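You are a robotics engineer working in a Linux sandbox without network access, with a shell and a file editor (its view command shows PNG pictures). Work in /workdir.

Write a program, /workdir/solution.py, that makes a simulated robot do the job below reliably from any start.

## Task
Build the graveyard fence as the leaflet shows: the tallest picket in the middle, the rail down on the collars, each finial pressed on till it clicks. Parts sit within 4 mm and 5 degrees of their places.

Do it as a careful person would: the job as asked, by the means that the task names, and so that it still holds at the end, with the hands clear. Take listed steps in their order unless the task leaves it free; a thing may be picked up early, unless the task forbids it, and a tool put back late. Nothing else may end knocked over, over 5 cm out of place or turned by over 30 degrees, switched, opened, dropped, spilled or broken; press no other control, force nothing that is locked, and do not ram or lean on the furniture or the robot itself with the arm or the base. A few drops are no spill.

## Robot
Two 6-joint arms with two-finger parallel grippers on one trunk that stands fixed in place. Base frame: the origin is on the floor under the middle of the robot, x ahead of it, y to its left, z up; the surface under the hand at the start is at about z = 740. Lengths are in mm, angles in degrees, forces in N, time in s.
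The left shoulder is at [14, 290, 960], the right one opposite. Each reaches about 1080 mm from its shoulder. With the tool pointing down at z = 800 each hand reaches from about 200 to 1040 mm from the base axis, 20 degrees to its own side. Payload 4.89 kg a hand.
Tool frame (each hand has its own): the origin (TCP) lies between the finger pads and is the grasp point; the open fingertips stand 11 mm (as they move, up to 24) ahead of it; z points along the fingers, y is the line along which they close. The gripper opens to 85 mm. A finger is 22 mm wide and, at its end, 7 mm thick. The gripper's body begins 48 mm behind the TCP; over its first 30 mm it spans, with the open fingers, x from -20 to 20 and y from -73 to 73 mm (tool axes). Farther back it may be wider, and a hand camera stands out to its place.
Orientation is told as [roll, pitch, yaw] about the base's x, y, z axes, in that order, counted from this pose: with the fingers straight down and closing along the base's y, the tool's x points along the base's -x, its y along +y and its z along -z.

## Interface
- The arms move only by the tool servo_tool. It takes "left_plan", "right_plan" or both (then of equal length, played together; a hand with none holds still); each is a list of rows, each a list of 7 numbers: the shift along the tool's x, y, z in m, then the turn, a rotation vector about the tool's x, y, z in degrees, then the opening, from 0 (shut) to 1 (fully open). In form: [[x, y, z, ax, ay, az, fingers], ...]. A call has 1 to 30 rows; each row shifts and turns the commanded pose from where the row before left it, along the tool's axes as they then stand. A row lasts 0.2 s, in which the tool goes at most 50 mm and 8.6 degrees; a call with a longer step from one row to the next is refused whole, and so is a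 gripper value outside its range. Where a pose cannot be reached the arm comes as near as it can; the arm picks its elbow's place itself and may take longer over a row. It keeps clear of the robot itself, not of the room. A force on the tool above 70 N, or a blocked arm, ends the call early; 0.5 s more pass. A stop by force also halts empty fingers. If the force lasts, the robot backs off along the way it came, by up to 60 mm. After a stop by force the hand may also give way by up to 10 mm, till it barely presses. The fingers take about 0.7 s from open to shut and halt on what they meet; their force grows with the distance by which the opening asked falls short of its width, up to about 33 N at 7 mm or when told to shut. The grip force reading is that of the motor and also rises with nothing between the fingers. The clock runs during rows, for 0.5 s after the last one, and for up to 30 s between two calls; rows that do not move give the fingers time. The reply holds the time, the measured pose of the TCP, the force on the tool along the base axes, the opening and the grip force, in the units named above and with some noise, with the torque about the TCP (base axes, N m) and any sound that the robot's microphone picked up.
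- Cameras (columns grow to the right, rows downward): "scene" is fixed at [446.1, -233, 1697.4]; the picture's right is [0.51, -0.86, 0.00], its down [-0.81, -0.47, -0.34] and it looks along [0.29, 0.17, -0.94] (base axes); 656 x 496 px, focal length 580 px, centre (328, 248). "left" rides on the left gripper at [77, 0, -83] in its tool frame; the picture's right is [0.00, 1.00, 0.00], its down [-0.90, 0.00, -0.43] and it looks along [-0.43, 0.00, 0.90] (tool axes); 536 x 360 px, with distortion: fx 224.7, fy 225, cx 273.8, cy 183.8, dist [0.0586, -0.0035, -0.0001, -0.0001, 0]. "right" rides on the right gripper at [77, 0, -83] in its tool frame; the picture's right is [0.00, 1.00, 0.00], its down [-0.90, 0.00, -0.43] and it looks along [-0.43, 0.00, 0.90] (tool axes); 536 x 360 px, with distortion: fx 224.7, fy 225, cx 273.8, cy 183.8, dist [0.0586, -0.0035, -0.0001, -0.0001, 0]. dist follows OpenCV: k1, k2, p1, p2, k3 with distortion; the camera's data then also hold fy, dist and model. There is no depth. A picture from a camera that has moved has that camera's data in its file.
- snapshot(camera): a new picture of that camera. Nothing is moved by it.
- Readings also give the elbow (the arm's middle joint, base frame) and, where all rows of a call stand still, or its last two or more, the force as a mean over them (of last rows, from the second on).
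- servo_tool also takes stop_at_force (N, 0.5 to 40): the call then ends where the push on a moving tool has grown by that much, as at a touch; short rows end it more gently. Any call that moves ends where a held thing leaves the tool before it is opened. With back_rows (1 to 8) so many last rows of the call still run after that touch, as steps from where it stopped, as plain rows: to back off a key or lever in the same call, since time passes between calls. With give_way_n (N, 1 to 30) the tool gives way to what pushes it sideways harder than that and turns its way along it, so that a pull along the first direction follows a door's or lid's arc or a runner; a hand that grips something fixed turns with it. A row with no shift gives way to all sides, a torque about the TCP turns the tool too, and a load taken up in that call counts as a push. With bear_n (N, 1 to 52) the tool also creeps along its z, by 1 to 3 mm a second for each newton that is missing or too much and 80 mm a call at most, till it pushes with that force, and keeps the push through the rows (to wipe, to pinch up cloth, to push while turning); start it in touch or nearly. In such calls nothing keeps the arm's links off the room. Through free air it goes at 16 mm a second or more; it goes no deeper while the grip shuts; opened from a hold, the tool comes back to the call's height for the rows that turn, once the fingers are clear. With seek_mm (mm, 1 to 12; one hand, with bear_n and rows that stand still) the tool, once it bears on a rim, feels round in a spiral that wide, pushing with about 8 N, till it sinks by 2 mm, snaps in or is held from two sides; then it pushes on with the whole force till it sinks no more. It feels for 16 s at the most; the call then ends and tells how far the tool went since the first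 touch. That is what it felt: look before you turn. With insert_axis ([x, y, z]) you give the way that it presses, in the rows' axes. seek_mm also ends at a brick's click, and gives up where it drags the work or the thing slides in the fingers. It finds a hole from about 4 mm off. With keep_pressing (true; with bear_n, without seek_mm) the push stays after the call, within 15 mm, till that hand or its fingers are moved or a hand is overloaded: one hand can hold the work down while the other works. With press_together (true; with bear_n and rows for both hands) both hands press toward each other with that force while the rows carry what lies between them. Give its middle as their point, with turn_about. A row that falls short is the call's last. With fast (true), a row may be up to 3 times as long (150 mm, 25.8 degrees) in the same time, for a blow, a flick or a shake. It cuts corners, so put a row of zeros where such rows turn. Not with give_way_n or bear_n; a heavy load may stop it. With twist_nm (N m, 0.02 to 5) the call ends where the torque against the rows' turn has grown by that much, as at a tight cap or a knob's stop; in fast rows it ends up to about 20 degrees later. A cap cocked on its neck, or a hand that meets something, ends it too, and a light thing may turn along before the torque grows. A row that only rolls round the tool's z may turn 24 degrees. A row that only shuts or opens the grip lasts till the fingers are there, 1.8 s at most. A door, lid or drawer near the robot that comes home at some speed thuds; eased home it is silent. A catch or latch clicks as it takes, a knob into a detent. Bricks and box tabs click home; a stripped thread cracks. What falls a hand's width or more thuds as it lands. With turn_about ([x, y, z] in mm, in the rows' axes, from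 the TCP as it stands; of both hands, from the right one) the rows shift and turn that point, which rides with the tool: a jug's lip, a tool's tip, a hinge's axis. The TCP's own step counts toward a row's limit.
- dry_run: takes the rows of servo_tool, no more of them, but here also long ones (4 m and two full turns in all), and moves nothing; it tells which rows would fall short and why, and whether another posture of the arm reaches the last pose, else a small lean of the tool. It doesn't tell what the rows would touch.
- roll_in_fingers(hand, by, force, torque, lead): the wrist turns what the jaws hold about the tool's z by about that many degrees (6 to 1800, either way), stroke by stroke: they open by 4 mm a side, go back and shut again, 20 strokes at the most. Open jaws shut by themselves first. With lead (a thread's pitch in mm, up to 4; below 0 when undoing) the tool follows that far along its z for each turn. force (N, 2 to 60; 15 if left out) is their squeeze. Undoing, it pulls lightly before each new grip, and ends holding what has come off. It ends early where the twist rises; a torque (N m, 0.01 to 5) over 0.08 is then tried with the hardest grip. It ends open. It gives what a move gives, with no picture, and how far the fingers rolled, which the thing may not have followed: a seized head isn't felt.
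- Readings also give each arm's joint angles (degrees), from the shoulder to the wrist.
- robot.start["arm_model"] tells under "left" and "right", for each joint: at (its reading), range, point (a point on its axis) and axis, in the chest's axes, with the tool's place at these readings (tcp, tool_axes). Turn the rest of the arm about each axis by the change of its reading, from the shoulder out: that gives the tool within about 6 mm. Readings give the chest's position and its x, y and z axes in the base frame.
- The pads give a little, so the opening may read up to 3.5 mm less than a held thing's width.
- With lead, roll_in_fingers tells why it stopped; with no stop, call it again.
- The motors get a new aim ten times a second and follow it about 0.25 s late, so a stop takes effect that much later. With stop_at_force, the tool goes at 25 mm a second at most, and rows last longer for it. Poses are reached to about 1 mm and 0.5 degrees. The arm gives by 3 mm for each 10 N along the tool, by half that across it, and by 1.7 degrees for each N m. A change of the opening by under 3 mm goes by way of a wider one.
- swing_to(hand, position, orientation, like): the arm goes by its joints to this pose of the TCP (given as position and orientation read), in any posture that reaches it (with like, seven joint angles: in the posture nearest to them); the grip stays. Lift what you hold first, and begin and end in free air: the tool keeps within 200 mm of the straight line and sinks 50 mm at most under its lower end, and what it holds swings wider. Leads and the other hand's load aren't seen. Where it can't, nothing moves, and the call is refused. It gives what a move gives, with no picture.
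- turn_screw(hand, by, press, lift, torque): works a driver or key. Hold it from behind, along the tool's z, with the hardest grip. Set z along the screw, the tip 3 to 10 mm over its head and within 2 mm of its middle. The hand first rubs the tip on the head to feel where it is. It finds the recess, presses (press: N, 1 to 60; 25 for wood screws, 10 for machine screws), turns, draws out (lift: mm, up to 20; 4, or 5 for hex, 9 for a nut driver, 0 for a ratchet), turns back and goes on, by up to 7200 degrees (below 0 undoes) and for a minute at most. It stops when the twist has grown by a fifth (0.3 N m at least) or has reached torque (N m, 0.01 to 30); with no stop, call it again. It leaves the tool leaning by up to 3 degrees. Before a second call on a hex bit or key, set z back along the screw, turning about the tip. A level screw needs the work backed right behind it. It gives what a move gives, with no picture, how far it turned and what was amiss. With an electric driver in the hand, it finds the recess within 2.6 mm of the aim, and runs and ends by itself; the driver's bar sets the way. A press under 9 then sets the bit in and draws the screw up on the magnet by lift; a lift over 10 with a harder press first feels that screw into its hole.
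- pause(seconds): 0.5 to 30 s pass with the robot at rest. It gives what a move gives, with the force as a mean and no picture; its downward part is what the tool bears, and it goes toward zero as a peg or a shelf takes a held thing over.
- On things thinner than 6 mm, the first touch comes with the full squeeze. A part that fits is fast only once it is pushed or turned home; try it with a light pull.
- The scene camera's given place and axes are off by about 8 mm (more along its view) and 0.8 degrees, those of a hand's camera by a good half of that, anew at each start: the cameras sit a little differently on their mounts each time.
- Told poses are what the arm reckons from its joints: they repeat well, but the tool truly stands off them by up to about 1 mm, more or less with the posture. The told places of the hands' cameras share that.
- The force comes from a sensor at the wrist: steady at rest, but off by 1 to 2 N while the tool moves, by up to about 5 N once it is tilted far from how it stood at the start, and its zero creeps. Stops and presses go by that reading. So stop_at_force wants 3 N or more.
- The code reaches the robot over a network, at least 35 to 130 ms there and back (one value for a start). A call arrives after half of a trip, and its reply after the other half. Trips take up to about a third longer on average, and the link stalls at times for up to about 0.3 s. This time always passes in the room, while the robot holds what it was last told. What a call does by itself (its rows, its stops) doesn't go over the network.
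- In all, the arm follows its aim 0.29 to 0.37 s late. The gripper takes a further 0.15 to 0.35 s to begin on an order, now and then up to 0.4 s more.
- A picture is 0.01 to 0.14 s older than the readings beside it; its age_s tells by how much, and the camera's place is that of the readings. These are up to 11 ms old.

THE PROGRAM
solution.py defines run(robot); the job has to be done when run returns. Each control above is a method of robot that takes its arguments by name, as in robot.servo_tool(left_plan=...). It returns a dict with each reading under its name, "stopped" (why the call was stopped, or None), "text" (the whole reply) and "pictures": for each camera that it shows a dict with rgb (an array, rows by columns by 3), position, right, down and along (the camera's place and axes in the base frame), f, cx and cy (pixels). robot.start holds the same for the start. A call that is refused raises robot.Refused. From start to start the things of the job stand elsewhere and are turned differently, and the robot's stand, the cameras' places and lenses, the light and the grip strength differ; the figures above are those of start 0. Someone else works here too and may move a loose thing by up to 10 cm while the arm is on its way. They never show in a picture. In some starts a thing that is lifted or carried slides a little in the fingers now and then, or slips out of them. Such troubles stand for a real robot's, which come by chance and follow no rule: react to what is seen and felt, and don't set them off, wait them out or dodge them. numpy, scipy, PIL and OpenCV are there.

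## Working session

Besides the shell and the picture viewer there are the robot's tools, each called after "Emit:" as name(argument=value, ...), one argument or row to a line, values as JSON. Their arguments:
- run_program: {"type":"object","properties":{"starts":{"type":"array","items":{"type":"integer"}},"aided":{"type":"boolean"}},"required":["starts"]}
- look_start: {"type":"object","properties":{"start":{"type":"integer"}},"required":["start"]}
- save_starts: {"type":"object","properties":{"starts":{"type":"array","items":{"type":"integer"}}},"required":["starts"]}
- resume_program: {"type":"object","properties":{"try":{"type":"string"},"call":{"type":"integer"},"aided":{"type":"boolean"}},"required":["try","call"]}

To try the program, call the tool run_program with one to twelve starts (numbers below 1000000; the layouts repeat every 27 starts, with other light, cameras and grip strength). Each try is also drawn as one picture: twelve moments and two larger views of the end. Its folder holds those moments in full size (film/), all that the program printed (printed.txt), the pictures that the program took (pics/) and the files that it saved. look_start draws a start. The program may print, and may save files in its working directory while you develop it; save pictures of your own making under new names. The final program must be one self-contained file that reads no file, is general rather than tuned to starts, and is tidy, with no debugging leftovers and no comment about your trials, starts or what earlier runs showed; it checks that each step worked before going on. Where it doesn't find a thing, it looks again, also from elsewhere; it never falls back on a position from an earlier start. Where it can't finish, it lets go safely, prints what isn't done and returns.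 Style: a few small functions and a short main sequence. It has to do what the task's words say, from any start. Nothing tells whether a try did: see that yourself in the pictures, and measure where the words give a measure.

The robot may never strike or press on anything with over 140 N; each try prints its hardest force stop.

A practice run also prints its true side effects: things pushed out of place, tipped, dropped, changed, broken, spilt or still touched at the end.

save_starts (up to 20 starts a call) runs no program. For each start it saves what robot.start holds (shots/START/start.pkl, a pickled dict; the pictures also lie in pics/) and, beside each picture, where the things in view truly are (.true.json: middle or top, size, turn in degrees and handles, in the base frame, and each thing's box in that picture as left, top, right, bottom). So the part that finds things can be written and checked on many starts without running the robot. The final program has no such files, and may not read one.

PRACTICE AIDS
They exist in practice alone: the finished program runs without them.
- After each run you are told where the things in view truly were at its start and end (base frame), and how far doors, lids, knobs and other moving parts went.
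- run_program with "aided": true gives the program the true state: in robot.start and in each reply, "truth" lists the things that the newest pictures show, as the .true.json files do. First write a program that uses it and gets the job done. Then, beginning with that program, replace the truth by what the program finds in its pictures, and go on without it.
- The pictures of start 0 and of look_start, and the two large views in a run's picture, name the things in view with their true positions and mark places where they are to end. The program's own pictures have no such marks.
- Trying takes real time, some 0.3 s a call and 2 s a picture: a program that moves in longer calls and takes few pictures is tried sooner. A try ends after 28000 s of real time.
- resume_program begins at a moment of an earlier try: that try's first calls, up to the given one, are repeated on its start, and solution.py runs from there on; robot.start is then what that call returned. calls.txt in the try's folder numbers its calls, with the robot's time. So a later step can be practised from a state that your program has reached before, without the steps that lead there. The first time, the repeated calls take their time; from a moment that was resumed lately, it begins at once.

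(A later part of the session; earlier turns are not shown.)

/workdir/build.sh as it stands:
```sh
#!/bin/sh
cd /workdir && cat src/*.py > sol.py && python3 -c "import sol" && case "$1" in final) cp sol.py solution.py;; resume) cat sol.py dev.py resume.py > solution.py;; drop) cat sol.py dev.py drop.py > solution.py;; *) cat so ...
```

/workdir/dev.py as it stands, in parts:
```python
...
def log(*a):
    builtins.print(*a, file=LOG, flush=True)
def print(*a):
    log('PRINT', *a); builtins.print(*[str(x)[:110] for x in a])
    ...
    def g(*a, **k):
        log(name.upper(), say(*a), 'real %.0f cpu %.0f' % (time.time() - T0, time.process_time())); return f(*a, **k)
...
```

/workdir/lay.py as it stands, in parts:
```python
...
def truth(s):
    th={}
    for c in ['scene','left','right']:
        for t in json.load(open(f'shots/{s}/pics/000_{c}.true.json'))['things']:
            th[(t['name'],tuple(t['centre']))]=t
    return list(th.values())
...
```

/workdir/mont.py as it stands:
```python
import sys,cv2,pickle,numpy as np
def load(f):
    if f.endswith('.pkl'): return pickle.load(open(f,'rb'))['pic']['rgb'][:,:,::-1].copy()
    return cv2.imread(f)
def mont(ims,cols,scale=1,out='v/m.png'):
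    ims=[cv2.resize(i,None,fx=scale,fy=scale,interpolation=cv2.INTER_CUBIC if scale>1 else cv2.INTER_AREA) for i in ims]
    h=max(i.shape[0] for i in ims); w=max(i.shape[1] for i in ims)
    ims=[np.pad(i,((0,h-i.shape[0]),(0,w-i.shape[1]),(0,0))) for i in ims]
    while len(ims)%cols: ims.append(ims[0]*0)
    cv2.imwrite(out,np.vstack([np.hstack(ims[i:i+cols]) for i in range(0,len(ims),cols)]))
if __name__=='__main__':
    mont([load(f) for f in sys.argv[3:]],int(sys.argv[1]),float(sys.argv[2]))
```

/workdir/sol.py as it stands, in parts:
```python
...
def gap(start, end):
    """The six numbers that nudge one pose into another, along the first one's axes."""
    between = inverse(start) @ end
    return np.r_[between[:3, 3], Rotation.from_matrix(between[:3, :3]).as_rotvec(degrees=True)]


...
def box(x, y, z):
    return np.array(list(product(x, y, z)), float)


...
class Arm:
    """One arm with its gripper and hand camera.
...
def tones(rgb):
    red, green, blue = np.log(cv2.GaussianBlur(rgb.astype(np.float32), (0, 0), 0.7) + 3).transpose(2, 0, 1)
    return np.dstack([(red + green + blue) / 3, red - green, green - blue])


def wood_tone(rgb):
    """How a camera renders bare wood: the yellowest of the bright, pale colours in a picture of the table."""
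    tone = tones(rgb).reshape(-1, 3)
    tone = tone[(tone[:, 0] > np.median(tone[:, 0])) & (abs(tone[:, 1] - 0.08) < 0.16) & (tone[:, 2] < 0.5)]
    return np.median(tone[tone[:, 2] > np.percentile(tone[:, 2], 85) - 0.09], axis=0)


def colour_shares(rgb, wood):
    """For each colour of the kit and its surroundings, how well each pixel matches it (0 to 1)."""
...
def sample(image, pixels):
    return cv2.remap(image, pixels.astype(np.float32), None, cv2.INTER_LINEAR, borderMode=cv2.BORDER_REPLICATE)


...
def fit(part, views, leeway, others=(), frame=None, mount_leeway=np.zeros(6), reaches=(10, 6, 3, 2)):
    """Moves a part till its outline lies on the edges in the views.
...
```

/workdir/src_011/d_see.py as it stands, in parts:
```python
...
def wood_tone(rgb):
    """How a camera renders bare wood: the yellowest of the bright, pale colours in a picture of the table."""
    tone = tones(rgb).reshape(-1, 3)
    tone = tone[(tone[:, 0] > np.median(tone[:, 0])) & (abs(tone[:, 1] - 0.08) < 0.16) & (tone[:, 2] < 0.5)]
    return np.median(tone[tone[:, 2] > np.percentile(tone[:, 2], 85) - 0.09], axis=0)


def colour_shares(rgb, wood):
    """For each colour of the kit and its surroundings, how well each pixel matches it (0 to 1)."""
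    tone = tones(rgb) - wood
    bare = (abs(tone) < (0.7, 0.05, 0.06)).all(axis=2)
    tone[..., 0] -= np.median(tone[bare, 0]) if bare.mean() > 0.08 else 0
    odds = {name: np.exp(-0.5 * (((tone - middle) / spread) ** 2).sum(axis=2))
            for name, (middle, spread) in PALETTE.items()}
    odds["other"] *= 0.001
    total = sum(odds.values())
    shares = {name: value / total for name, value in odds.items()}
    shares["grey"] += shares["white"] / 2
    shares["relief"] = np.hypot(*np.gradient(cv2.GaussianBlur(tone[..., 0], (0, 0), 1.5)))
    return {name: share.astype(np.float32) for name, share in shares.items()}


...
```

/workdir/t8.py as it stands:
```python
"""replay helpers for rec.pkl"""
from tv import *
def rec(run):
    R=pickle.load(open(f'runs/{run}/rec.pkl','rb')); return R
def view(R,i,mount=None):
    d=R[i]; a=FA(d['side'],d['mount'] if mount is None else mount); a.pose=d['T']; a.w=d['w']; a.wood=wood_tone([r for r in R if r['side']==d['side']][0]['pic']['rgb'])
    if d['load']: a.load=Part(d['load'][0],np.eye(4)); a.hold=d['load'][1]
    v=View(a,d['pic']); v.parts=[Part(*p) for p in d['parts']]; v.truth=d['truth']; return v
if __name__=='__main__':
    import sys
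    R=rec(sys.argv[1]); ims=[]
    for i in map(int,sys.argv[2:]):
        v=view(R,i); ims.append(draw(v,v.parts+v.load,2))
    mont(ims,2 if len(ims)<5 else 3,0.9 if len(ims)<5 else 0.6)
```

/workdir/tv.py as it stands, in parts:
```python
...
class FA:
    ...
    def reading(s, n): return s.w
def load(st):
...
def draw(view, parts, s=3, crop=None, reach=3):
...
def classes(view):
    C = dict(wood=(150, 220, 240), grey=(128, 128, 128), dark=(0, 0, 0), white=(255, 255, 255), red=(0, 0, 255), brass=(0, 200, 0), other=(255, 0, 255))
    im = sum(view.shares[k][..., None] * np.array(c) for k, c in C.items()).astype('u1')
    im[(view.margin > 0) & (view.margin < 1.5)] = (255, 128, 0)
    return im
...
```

View /workdir/v/m.png

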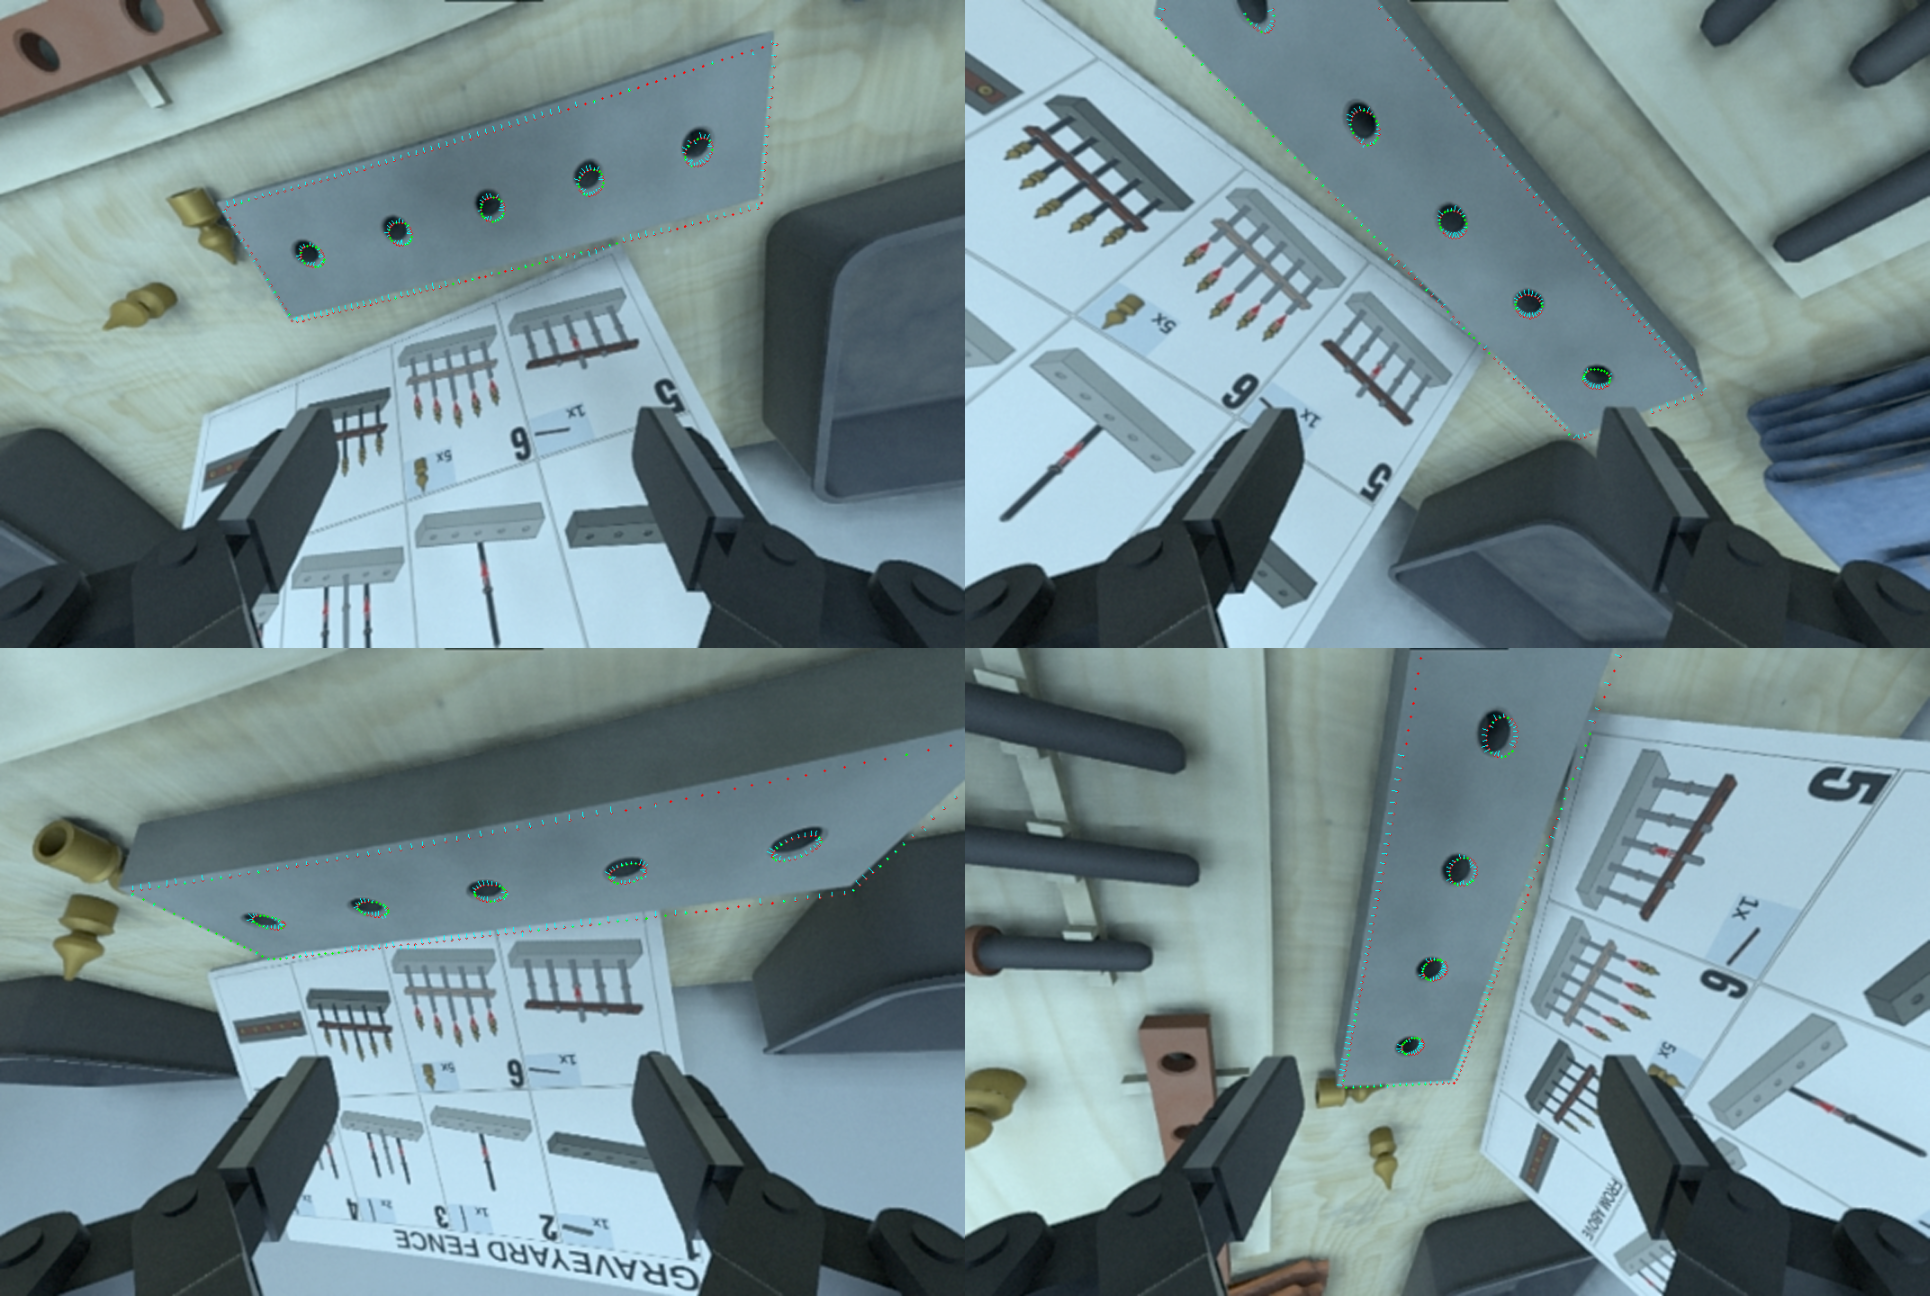

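```bash
cd /workdir && cat > t24.py <<'E'
from t8 import *
import sys
R=rec('017_start59')
V=[view(R,i) for i in (7,8,9,10)]
print([r['wood'] for r in R[:8]], V[0].arm.wood)
a=V[0].arm; a.wood=R[7]['wood']
for v in V: v.arm=a; v.shares=colour_shares(v.rgb,a.wood)
sill=V[0].parts[0]
print(fit(sill,V,(10,10,.7,.1,.1,3),mount_leeway=(5,5,8,.7,.7,.7),reaches=(24,16,10,6,3,2,2)), gap(a.told_mount,a.mount))
mont([draw(V[0],[sill],2),draw(V[2],[sill],2)]+[cv2.resize(classes(v),None,fx=2,fy=2) for v in V[::2]],2,0.8)
t=tones(V[0].rgb)-a.wood
print(t[120,300],t[100,370],t[20,400],t[200,80])
E
python3 t24.py
```

```text
[array([ 4.84, -0.01, -0.09], dtype=float32), array([ 4.84, -0.01, -0.09], dtype=float32), array([ 4.84, -0.01, -0.09], dtype=float32), array([4.96, 0.06, 0.18], dtype=float32), array([4.96, 0.06, 0.18], dtype=float32), array([4.96, 0.06, 0.18], dtype=float32), array([4.96, 0.06, 0.18], dtype=float32), array([ 4.84, -0.01, -0.09], dtype=float32)] [ 4.71 -0.05  0.05]
(np.int64(458), np.int64(588)) [ 1.13 -0.43  0.99 -0.42  0.08  0.41]
[-0.27 -0.25 -0.  ] [-0.16 -0.25 -0.01] [-0.2  -0.16  0.16] [ 0.32 -0.17  0.13]
```

View /workdir/v/m.png

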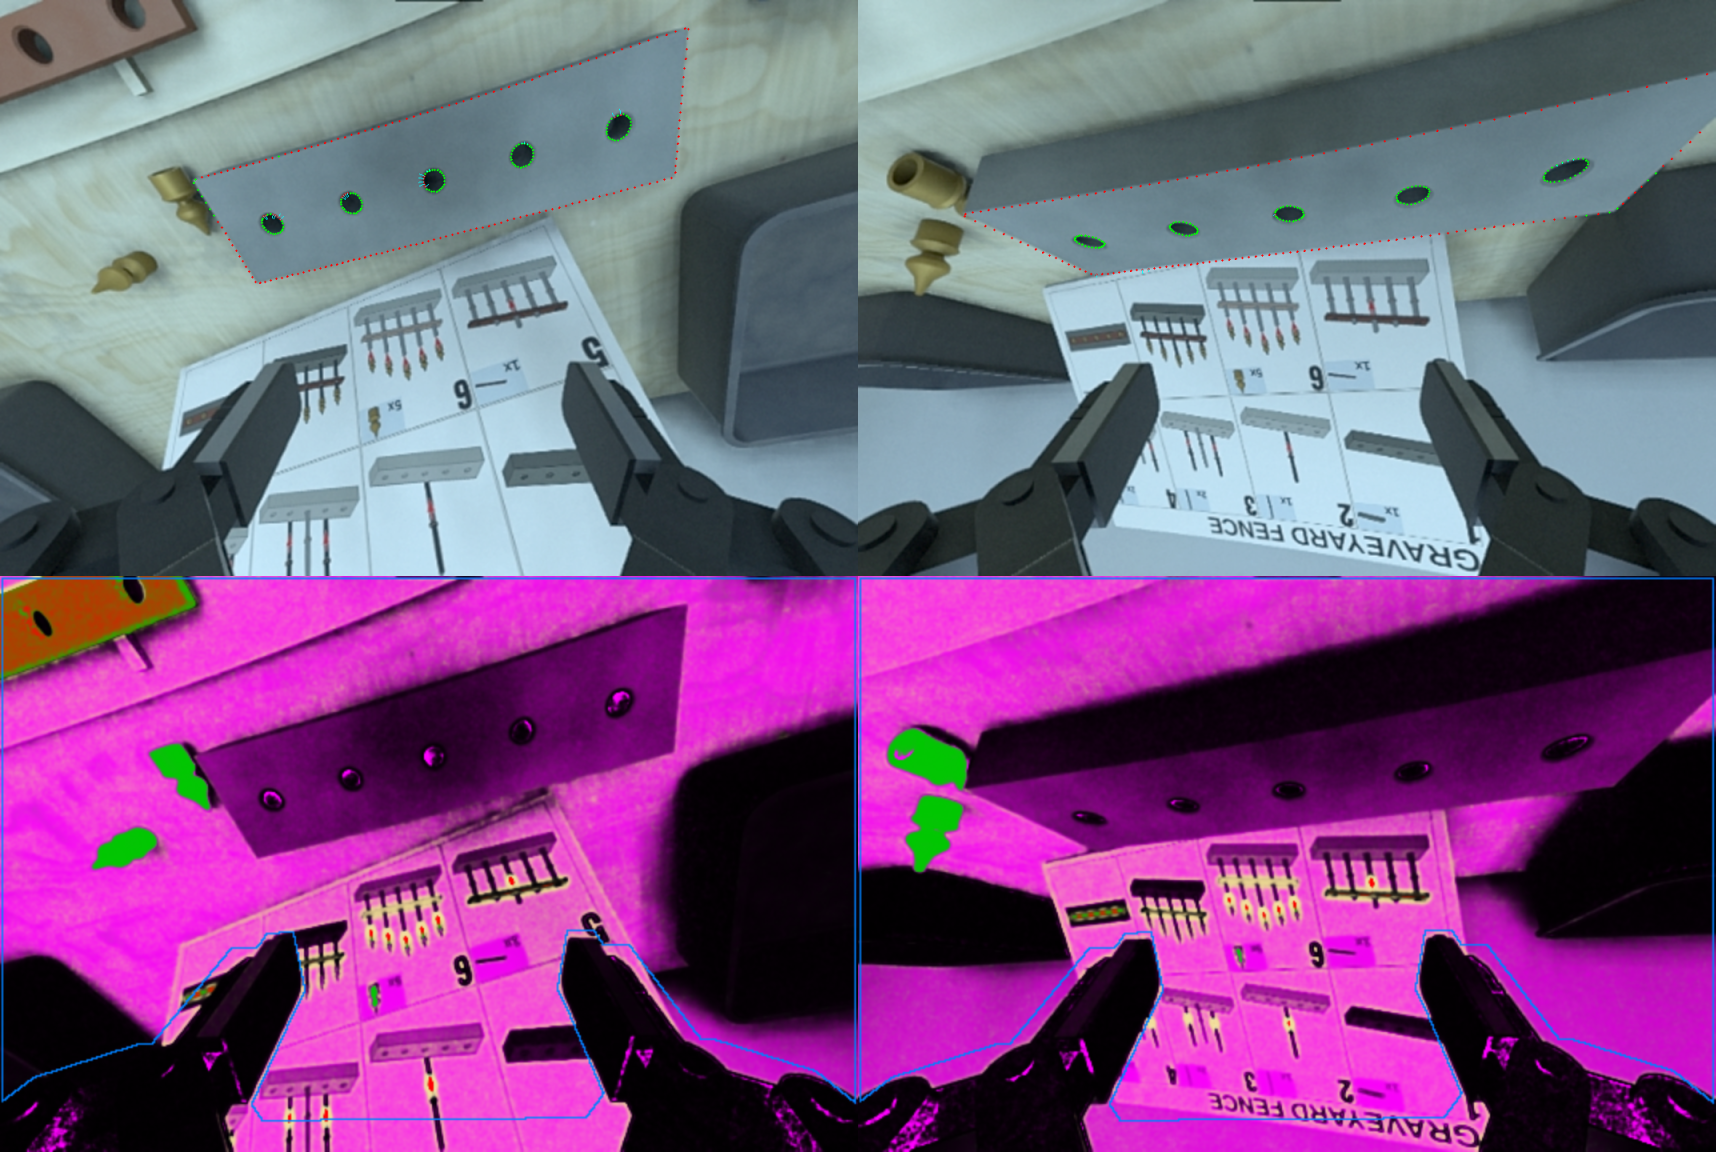

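Emit:
save_starts(
  starts=[59,200,201,202,203,204,205,206,207,208,209,210,211,212,213,214,215,216,217,218],
)

```text
shots/59: start.pkl, pics/000_scene.true.json, pics/000_right.true.json, pics/000_left.true.json
shots/200: start.pkl, pics/000_scene.true.json, pics/000_right.true.json, pics/000_left.true.json
shots/201: start.pkl, pics/000_scene.true.json, pics/000_right.true.json, pics/000_left.true.json
shots/202: start.pkl, pics/000_scene.true.json, pics/000_right.true.json, pics/000_left.true.json
shots/203: start.pkl, pics/000_scene.true.json, pics/000_right.true.json, pics/000_left.true.json
shots/204: start.pkl, pics/000_scene.true.json, pics/000_right.true.json, pics/000_left.true.json
shots/205: start.pkl, pics/000_scene.true.json, pics/000_right.true.json, pics/000_left.true.json
shots/206: start.pkl, pics/000_scene.true.json, pics/000_right.true.json, pics/000_left.true.json
shots/207: start.pkl, pics/000_scene.true.json, pics/000_right.true.json, pics/000_left.true.json
shots/208: start.pkl, pics/000_scene.true.json, pics/000_right.true.json, pics/000_left.true.json
shots/209: start.pkl, pics/000_scene.true.json, pics/000_right.true.json, pics/000_left.true.json
shots/210: start.pkl, pics/000_scene.true.json, pics/000_right.true.json, pics/000_left.true.json
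shots/211: start.pkl, pics/000_scene.true.json, pics/000_right.true.json, pics/000_left.true.json
shots/212: start.pkl, pics/000_scene.true.json, pics/000_right.true.json, pics/000_left.true.json
shots/213: start.pkl, pics/000_scene.true.json, pics/000_right.true.json, pics/000_left.true.json
shots/214: start.pkl, pics/000_scene.true.json, pics/000_right.true.json, pics/000_left.true.json
shots/215: start.pkl, pics/000_scene.true.json, pics/000_right.true.json, pics/000_left.true.json
shots/216: start.pkl, pics/000_scene.true.json, pics/000_right.true.json, pics/000_left.true.json
shots/217: start.pkl, pics/000_scene.true.json, pics/000_right.true.json, pics/000_left.true.json
shots/218: start.pkl, pics/000_scene.true.json, pics/000_right.true.json, pics/000_left.true.json
```

Emit:
save_starts(
  starts=[219,220,221,222,223,224,225,226,227,228,229,230,231,232,233,234,235,236,237,238],
)

```text
shots/219: start.pkl, pics/000_scene.true.json, pics/000_right.true.json, pics/000_left.true.json
shots/220: start.pkl, pics/000_scene.true.json, pics/000_right.true.json, pics/000_left.true.json
shots/221: start.pkl, pics/000_scene.true.json, pics/000_right.true.json, pics/000_left.true.json
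shots/222: start.pkl, pics/000_scene.true.json, pics/000_right.true.json, pics/000_left.true.json
shots/223: start.pkl, pics/000_scene.true.json, pics/000_right.true.json, pics/000_left.true.json
shots/224: start.pkl, pics/000_scene.true.json, pics/000_right.true.json, pics/000_left.true.json
shots/225: start.pkl, pics/000_scene.true.json, pics/000_right.true.json, pics/000_left.true.json
shots/226: start.pkl, pics/000_scene.true.json, pics/000_right.true.json, pics/000_left.true.json
shots/227: start.pkl, pics/000_scene.true.json, pics/000_right.true.json, pics/000_left.true.json
shots/228: start.pkl, pics/000_scene.true.json, pics/000_right.true.json, pics/000_left.true.json
shots/229: start.pkl, pics/000_scene.true.json, pics/000_right.true.json, pics/000_left.true.json
shots/230: start.pkl, pics/000_scene.true.json, pics/000_right.true.json, pics/000_left.true.json
shots/231: start.pkl, pics/000_scene.true.json, pics/000_right.true.json, pics/000_left.true.json
shots/232: start.pkl, pics/000_scene.true.json, pics/000_right.true.json, pics/000_left.true.json
shots/233: start.pkl, pics/000_scene.true.json, pics/000_right.true.json, pics/000_left.true.json
shots/234: start.pkl, pics/000_scene.true.json, pics/000_right.true.json, pics/000_left.true.json
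shots/235: start.pkl, pics/000_scene.true.json, pics/000_right.true.json, pics/000_left.true.json
shots/236: start.pkl, pics/000_scene.true.json, pics/000_right.true.json, pics/000_left.true.json
shots/237: start.pkl, pics/000_scene.true.json, pics/000_right.true.json, pics/000_left.true.json
shots/238: start.pkl, pics/000_scene.true.json, pics/000_right.true.json, pics/000_left.true.json
```

Emit:
save_starts(
  starts=[239,240,241,242,243,244,245,246,247,248,249,250,251,252,253,254,255,256,257,258],
)

```text
shots/239: start.pkl, pics/000_scene.true.json, pics/000_right.true.json, pics/000_left.true.json
shots/240: start.pkl, pics/000_scene.true.json, pics/000_right.true.json, pics/000_left.true.json
shots/241: start.pkl, pics/000_scene.true.json, pics/000_right.true.json, pics/000_left.true.json
shots/242: start.pkl, pics/000_scene.true.json, pics/000_right.true.json, pics/000_left.true.json
shots/243: start.pkl, pics/000_scene.true.json, pics/000_right.true.json, pics/000_left.true.json
shots/244: start.pkl, pics/000_scene.true.json, pics/000_right.true.json, pics/000_left.true.json
shots/245: start.pkl, pics/000_scene.true.json, pics/000_right.true.json, pics/000_left.true.json
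shots/246: start.pkl, pics/000_scene.true.json, pics/000_right.true.json, pics/000_left.true.json
shots/247: start.pkl, pics/000_scene.true.json, pics/000_right.true.json, pics/000_left.true.json
shots/248: start.pkl, pics/000_scene.true.json, pics/000_right.true.json, pics/000_left.true.json
shots/249: start.pkl, pics/000_scene.true.json, pics/000_right.true.json, pics/000_left.true.json
shots/250: start.pkl, pics/000_scene.true.json, pics/000_right.true.json, pics/000_left.true.json
shots/251: start.pkl, pics/000_scene.true.json, pics/000_right.true.json, pics/000_left.true.json
shots/252: start.pkl, pics/000_scene.true.json, pics/000_right.true.json, pics/000_left.true.json
shots/253: start.pkl, pics/000_scene.true.json, pics/000_right.true.json, pics/000_left.true.json
shots/254: start.pkl, pics/000_scene.true.json, pics/000_right.true.json, pics/000_left.true.json
shots/255: start.pkl, pics/000_scene.true.json, pics/000_right.true.json, pics/000_left.true.json
shots/256: start.pkl, pics/000_scene.true.json, pics/000_right.true.json, pics/000_left.true.json
shots/257: start.pkl, pics/000_scene.true.json, pics/000_right.true.json, pics/000_left.true.json
shots/258: start.pkl, pics/000_scene.true.json, pics/000_right.true.json, pics/000_left.true.json
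```

```bash
cd /workdir && cat lay.py t10.py; ls shots/0 shots/0/pics; ls shots | wc -l; df -h . | tail -1; du -sh runs
```

```text
import pickle, cv2, numpy as np, json
def truth(s):
    th={}
    for c in ['scene','left','right']:
        for t in json.load(open(f'shots/{s}/pics/000_{c}.true.json'))['things']:
            th[(t['name'],tuple(t['centre']))]=t
    return list(th.values())
if __name__=='__main__':
  for s in range(27):
    th=truth(s)
    f=lambda t:'(%d,%d,%d y%d t%d)'%(*t['centre'],t['yaw'],t['tilt'])
    print(s,'sill',*[f(t) for t in th if 'sill' in t['name']],'rail',*[f(t) for t in th if 'rail' in t['name']], 'board',*[f(t)+str(t['size']) for t in th if 'board' in t['name']])
    print('   P',*[t['name'][0]+f(t) for t in sorted(th,key=lambda t:-t['centre'][1]) if 'picket' in t['name']])
    print('   F',*[f(t) for t in th if 'finial' in t['name']])
from t8 import *
import sys
# tone of the sill top and of wood per picture
for run in sys.argv[1:]:
    R=rec(run); out=[]
    for i in range(7,min(len(R),60),3):
        v=view(R,i)
        s=[p for p in v.parts if p.name=='sill'][0]
        pts=carry(s.pose,box(np.linspace(-160,160,40),(-30,-20,20,30),(40,)))
        px=v.project(pts); ok=sample(v.margin,px[None])[0]>4
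        if ok.sum()<20: continue
        t=tones(v.rgb); g=np.median(sample(t,px[None])[0][ok],axis=0)-v.arm.wood
        out.append('%d%s(%.2f %.3f %.3f)'%(i,v.arm.side[0],*g))
    print(run,R[0]['wood'].round(2).tolist(),R[3]['wood'].round(2).tolist(),' '.join(out))
shots/0:
pics
start.pkl

shots/0/pics:
000_left.json
000_left.png
000_left.true.json
000_right.json
000_right.png
000_right.true.json
000_scene.json
000_scene.png
000_scene.true.json
91
/dev/vda        252G  5.1G   77G   7% /
3.4G	runs
```

```bash
cd /workdir; cat > t25.py <<'E'
"""wood tone against the true board colour over all saved starts"""
from tv import *
from lay import truth
import os, sys
def proj(p,P):
    R=np.array([p['right'],p['down'],p['along']]); l=(P-np.array(p['position']))@R.T; f=l[:,:2]/l[:,2:]; s=(f**2).sum(1,keepdims=True)
    return f*(1+p['dist'][0]*s+p['dist'][1]*s*s)*(p['f'],p['fy'])+(p['cx'],p['cy'])
rows=[];names=[]
for s in sorted(map(int,os.listdir('shots'))):
    st=pickle.load(open(f'shots/{s}/start.pkl','rb')); th=truth(s)
    P=[t for t in th if 'short picket' in t['name']]
    if not P: continue
    P=max(P,key=lambda t:t['centre'][1]); c=np.array(P['centre'])
    for side in 'left','right':
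        p=st['pictures'][side]; t=tones(p['rgb'])
        pts=box(c[0]+np.linspace(-70,60,14),c[1]-np.linspace(180,420,25),(749,)); px=proj(p,pts)
        ok=(px[:,0]>5)&(px[:,0]<530)&(px[:,1]>5)&(px[:,1]<225)
        if ok.sum()<30: ref=np.full(3,np.nan)
        else: ref=np.median(sample(t,px[None])[0][ok],axis=0)
        w=wood_tone(p['rgb']); rows.append(np.r_[ref,w-ref,(p['rgb'].max(2)>=254).mean()]); names.append((s,side))
rows=np.array(rows); print(len(rows),np.isnan(rows[:,0]).sum())
for q in 0,2,16,50,84,98,100: print(q,np.nanpercentile(rows,q,axis=0).round(3).tolist())
for n,r in zip(names,rows):
    if abs(r[4])>.03 or abs(r[5]-.02)>.05 or abs(r[3]+.1)>.3: print(n,r)
E
python3 t25.py
```

```text
182 6
0 [4.775, -0.02, 0.06, -0.292, 0.008, 0.017, 0.0]
2 [4.883, -0.011, 0.099, -0.269, 0.01, 0.022, 0.0]
16 [5.006, 0.017, 0.134, -0.217, 0.012, 0.026, 0.0]
50 [5.111, 0.05, 0.171, -0.175, 0.015, 0.034, 0.0]
84 [5.272, 0.081, 0.206, -0.127, 0.017, 0.04, 0.0]
98 [5.373, 0.123, 0.243, -0.049, 0.021, 0.052, 0.001]
100 [5.418, 0.16, 0.273, 0.099, 0.024, 0.061, 0.014]
```

```bash
cd /workdir && cat > t26.py <<'E'
from t8 import *
R=rec('017_start59')
st=pickle.load(open('shots/59/start.pkl','rb'))
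ims=[st['pictures']['left']['rgb'],st['pictures']['right']['rgb']]+[R[i]['pic']['rgb'] for i in (0,1,2,3,7,11,12)]
for im in ims:
    t=tones(im).reshape(-1,3); print(wood_tone(im), np.median(t[t[:,0]>np.median(t[:,0])],axis=0))
mont([im[:,:,::-1].copy() for im in ims],3,1)
E
python3 t26.py
```

```text
[ 4.84 -0.01 -0.09] [ 4.78 -0.21 -0.04]
[4.96 0.06 0.18] [4.95 0.05 0.16]
[ 4.71 -0.05  0.05] [ 4.95 -0.2   0.02]
[ 4.7  -0.06  0.05] [ 4.94 -0.2   0.  ]
[4.67 0.21 0.13] [ 4.93 -0.2   0.02]
[4.97 0.06 0.19] [5.01 0.05 0.15]
[ 4.82 -0.03  0.42] [ 5.07 -0.2   0.02]
[ 4.67 -0.03  0.05] [ 4.92 -0.2   0.01]
[ 4.84 -0.03 -0.1 ] [ 4.96 -0.2   0.  ]
```

View /workdir/v/m.png

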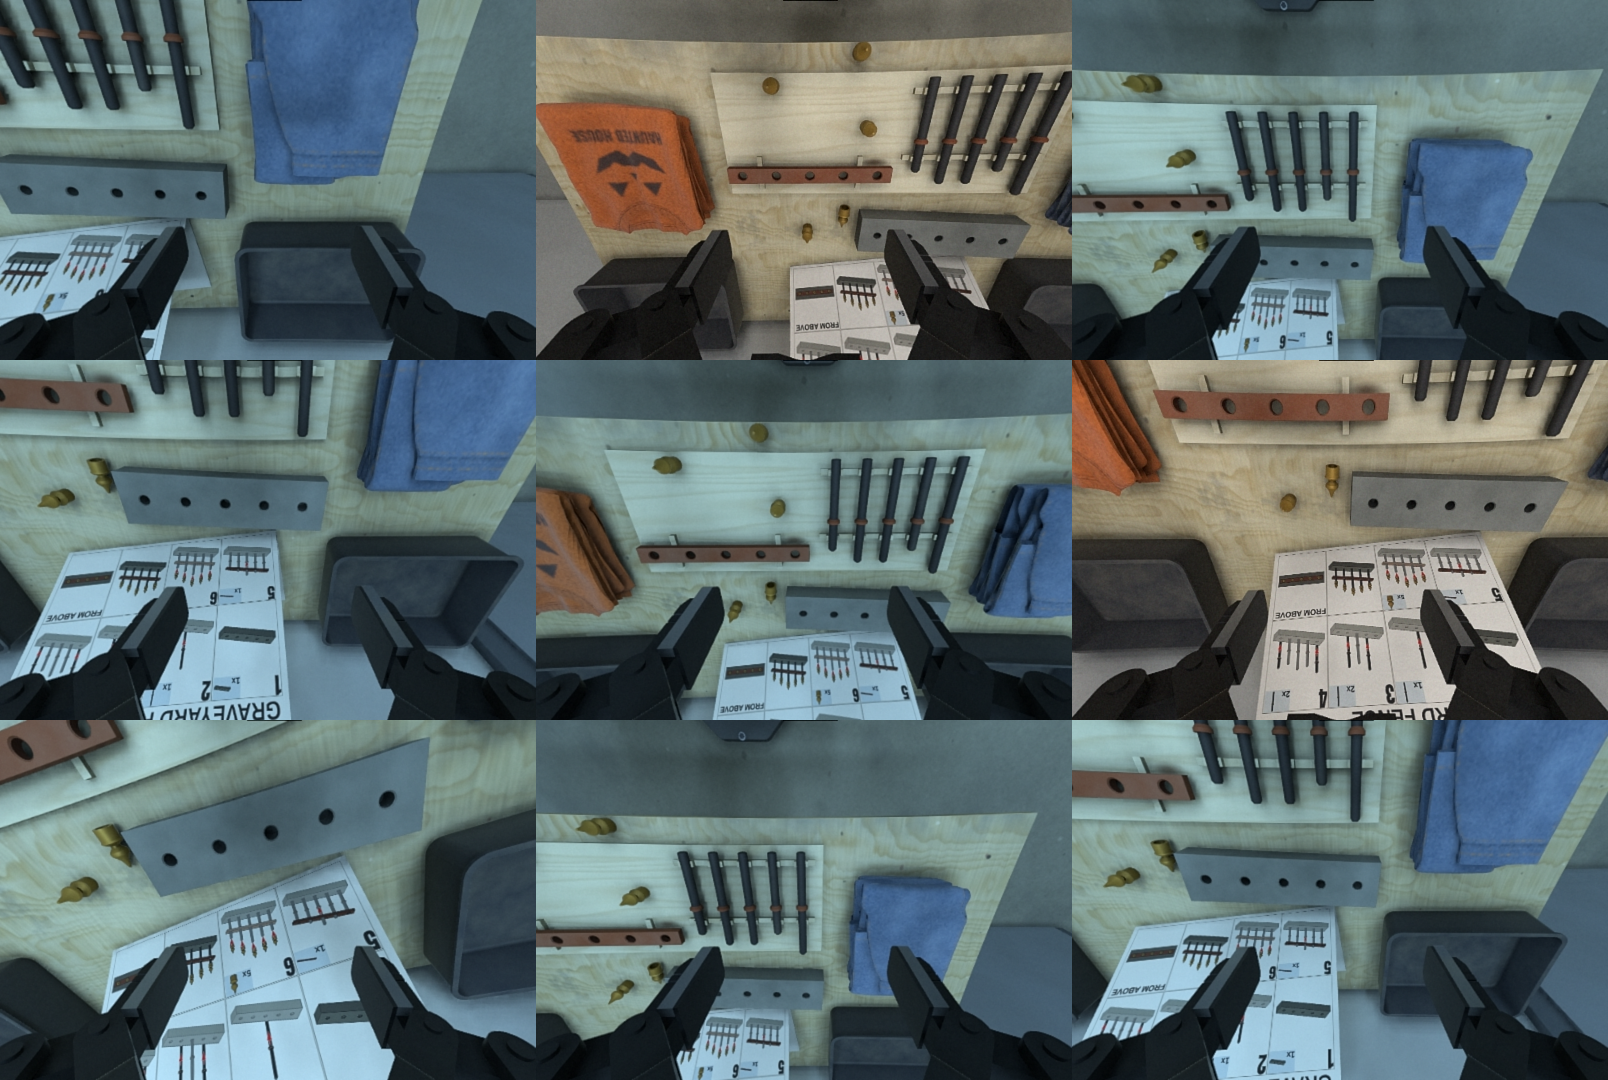

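```bash
cd /workdir && python3 - <<'E'
s=open('src/d_see.py').read()
old=s[s.index('    tone = tones(rgb).reshape(-1, 3)\n'):s.index('def colour_shares')]
new='''    tone = tones(rgb).reshape(-1, 3)
    tone = tone[tone[:, 0] > np.median(tone[:, 0])]
    tone = tone[(abs(tone - np.median(tone, axis=0)) < (1, 0.15, 0.35)).all(axis=1)]
    return np.median(tone[tone[:, 2] > np.percentile(tone[:, 2], 85) - 0.09], axis=0)


'''
open('src/d_see.py','w').write(s.replace(old,new))
E
./build.sh; python3 t25.py; cat > t27.py <<'E'
"""camera extremes over saved starts"""
from tv import *
import os
rows=[];names=[]
for s in sorted(map(int,os.listdir('shots'))):
    st=pickle.load(open(f'shots/{s}/start.pkl','rb'))
    for side in 'left','right':
        p=st['pictures'][side]; g=p['rgb'].astype('f4').mean(2); w=wood_tone(p['rgb'])
        noise=np.median(abs(g-cv2.GaussianBlur(g,(0,0),1.2))[:200])/np.exp(w[0])*100
        gr=lambda s:np.hypot(*np.gradient(cv2.GaussianBlur(g,(0,0),s)))
        a,b=gr(.5),gr(2); m=b>np.percentile(b,98); sharp=np.percentile(a[m],80)/np.percentile(b[m],80)
        dark=np.log(np.median(g[330:355,20:80])+3)-w[0]
        rows.append([*w,noise,sharp,dark,p['f'],p['dist'][0]]); names.append((s,side[0]))
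rows=np.array(rows)
for k,n in enumerate('bright rg gb noise sharp dark f k1'.split()):
    o=np.argsort(rows[:,k]); print(n,'med %.2f'%np.median(rows[:,k]),*['%s%s:%.2f'%(*names[i],rows[i,k]) for i in [*o[:4],*o[-4:]]])
E
python3 t27.py
```

```text
182 6
0 [4.775, -0.02, 0.06, -0.291, 0.008, 0.017, 0.0]
2 [4.883, -0.011, 0.099, -0.269, 0.01, 0.022, 0.0]
16 [5.006, 0.017, 0.134, -0.218, 0.012, 0.026, 0.0]
50 [5.111, 0.05, 0.171, -0.175, 0.015, 0.034, 0.0]
84 [5.272, 0.081, 0.206, -0.127, 0.017, 0.04, 0.0]
98 [5.373, 0.123, 0.243, -0.049, 0.021, 0.052, 0.001]
100 [5.418, 0.16, 0.273, 0.099, 0.024, 0.061, 0.014]
bright med 4.94 7l:4.66 249l:4.69 15l:4.70 211l:4.71 3r:5.20 245l:5.20 252l:5.21 251r:5.22
rg med 0.06 59l:-0.18 14r:-0.01 254l:-0.00 254r:-0.00 0l:0.14 227r:0.15 247l:0.16 243l:0.18
gb med 0.21 59l:0.06 11l:0.09 215l:0.13 212r:0.13 205l:0.28 247l:0.29 46r:0.29 243l:0.31
noise med 0.75 204r:0.39 216r:0.44 200l:0.45 255r:0.45 7l:1.33 25l:1.36 205l:1.38 249l:1.49
sharp med 2.14 252l:1.67 228l:1.71 210l:1.72 257r:1.72 204l:2.60 24l:2.60 22r:2.62 247r:2.66
dark med -1.99 213l:-2.51 200l:-2.40 0l:-2.40 229l:-2.40 16l:-1.49 202l:-0.59 253r:-0.25 240r:-0.09
f med 224.70 0l:224.70 0r:224.70 1l:224.70 1r:224.70 257l:224.70 257r:224.70 258l:224.70 258r:224.70
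k1 med 0.06 0l:0.06 0r:0.06 1l:0.06 1r:0.06 257l:0.06 257r:0.06 258l:0.06 258r:0.06
```

```bash
cd /workdir && cat > t26.py <<'E'
from tv import *
ims=[]
for s,side in (202,'left'),(253,'right'),(240,'right'),(16,'left'),(249,'left'),(252,'left'),(243,'left'),(251,'right'),(213,'left'):
    st=pickle.load(open(f'shots/{s}/start.pkl','rb')); p=st['pictures'][side]; ims.append(p['rgb'][:,:,::-1].copy())
    class R: start=st
    a=Arm(R,side); print(s,side,a.mount[:3,3],a.mount[:3,2],a.reading('grip_width'),a.reading('position'),a.reading('orientation'))
mont(ims,3,1)
E
python3 t26.py
```

```text
202 left [ 76.2   -0.67 -82.5 ] [-0.43  0.    0.9 ] 85.2 [687.1, 327.1, 1048.6] [0.0, 0.0, 0.1]
253 right [ 76.8    0.18 -83.2 ] [-0.43 -0.    0.9 ] 85.2 [606.2, -502.0, 1100.2] [0.1, 0.0, 0.1]
240 right [ 77.   0. -83.] [-0.43  0.    0.9 ] 85.1 [515.5, -313.1, 1022.1] [0.0, 0.0, 0.0]
16 left [ 76.7   1.2 -82.2] [-0.43 -0.    0.9 ] 85.1 [474.4, 1.0, 1098.1] [0.0, 0.0, 0.0]
249 left [ 76.16   0.63 -82.23] [-0.43 -0.    0.9 ] 85.1 [553.9, 85.7, 1097.9] [0.0, -0.1, -0.2]
252 left [ 76.06  -0.14 -82.83] [-0.43 -0.    0.9 ] 85.2 [541.6, 144.1, 1085.3] [-0.1, -0.1, 0.0]
243 left [ 77.5  -0.7 -82.6] [-0.43 -0.    0.9 ] 85.3 [544.6, 132.5, 1088.7] [0.0, 0.0, 0.0]
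251 right [ 76.7   0.2 -83.1] [-0.43 -0.    0.9 ] 85.0 [505.6, -337.6, 1081.0] [0.0, 0.0, 0.0]
213 left [ 77.6   0.5 -82.2] [-0.43 -0.    0.9 ] 85.1 [528.0, 188.4, 1054.6] [0.0, 0.0, 0.0]
```

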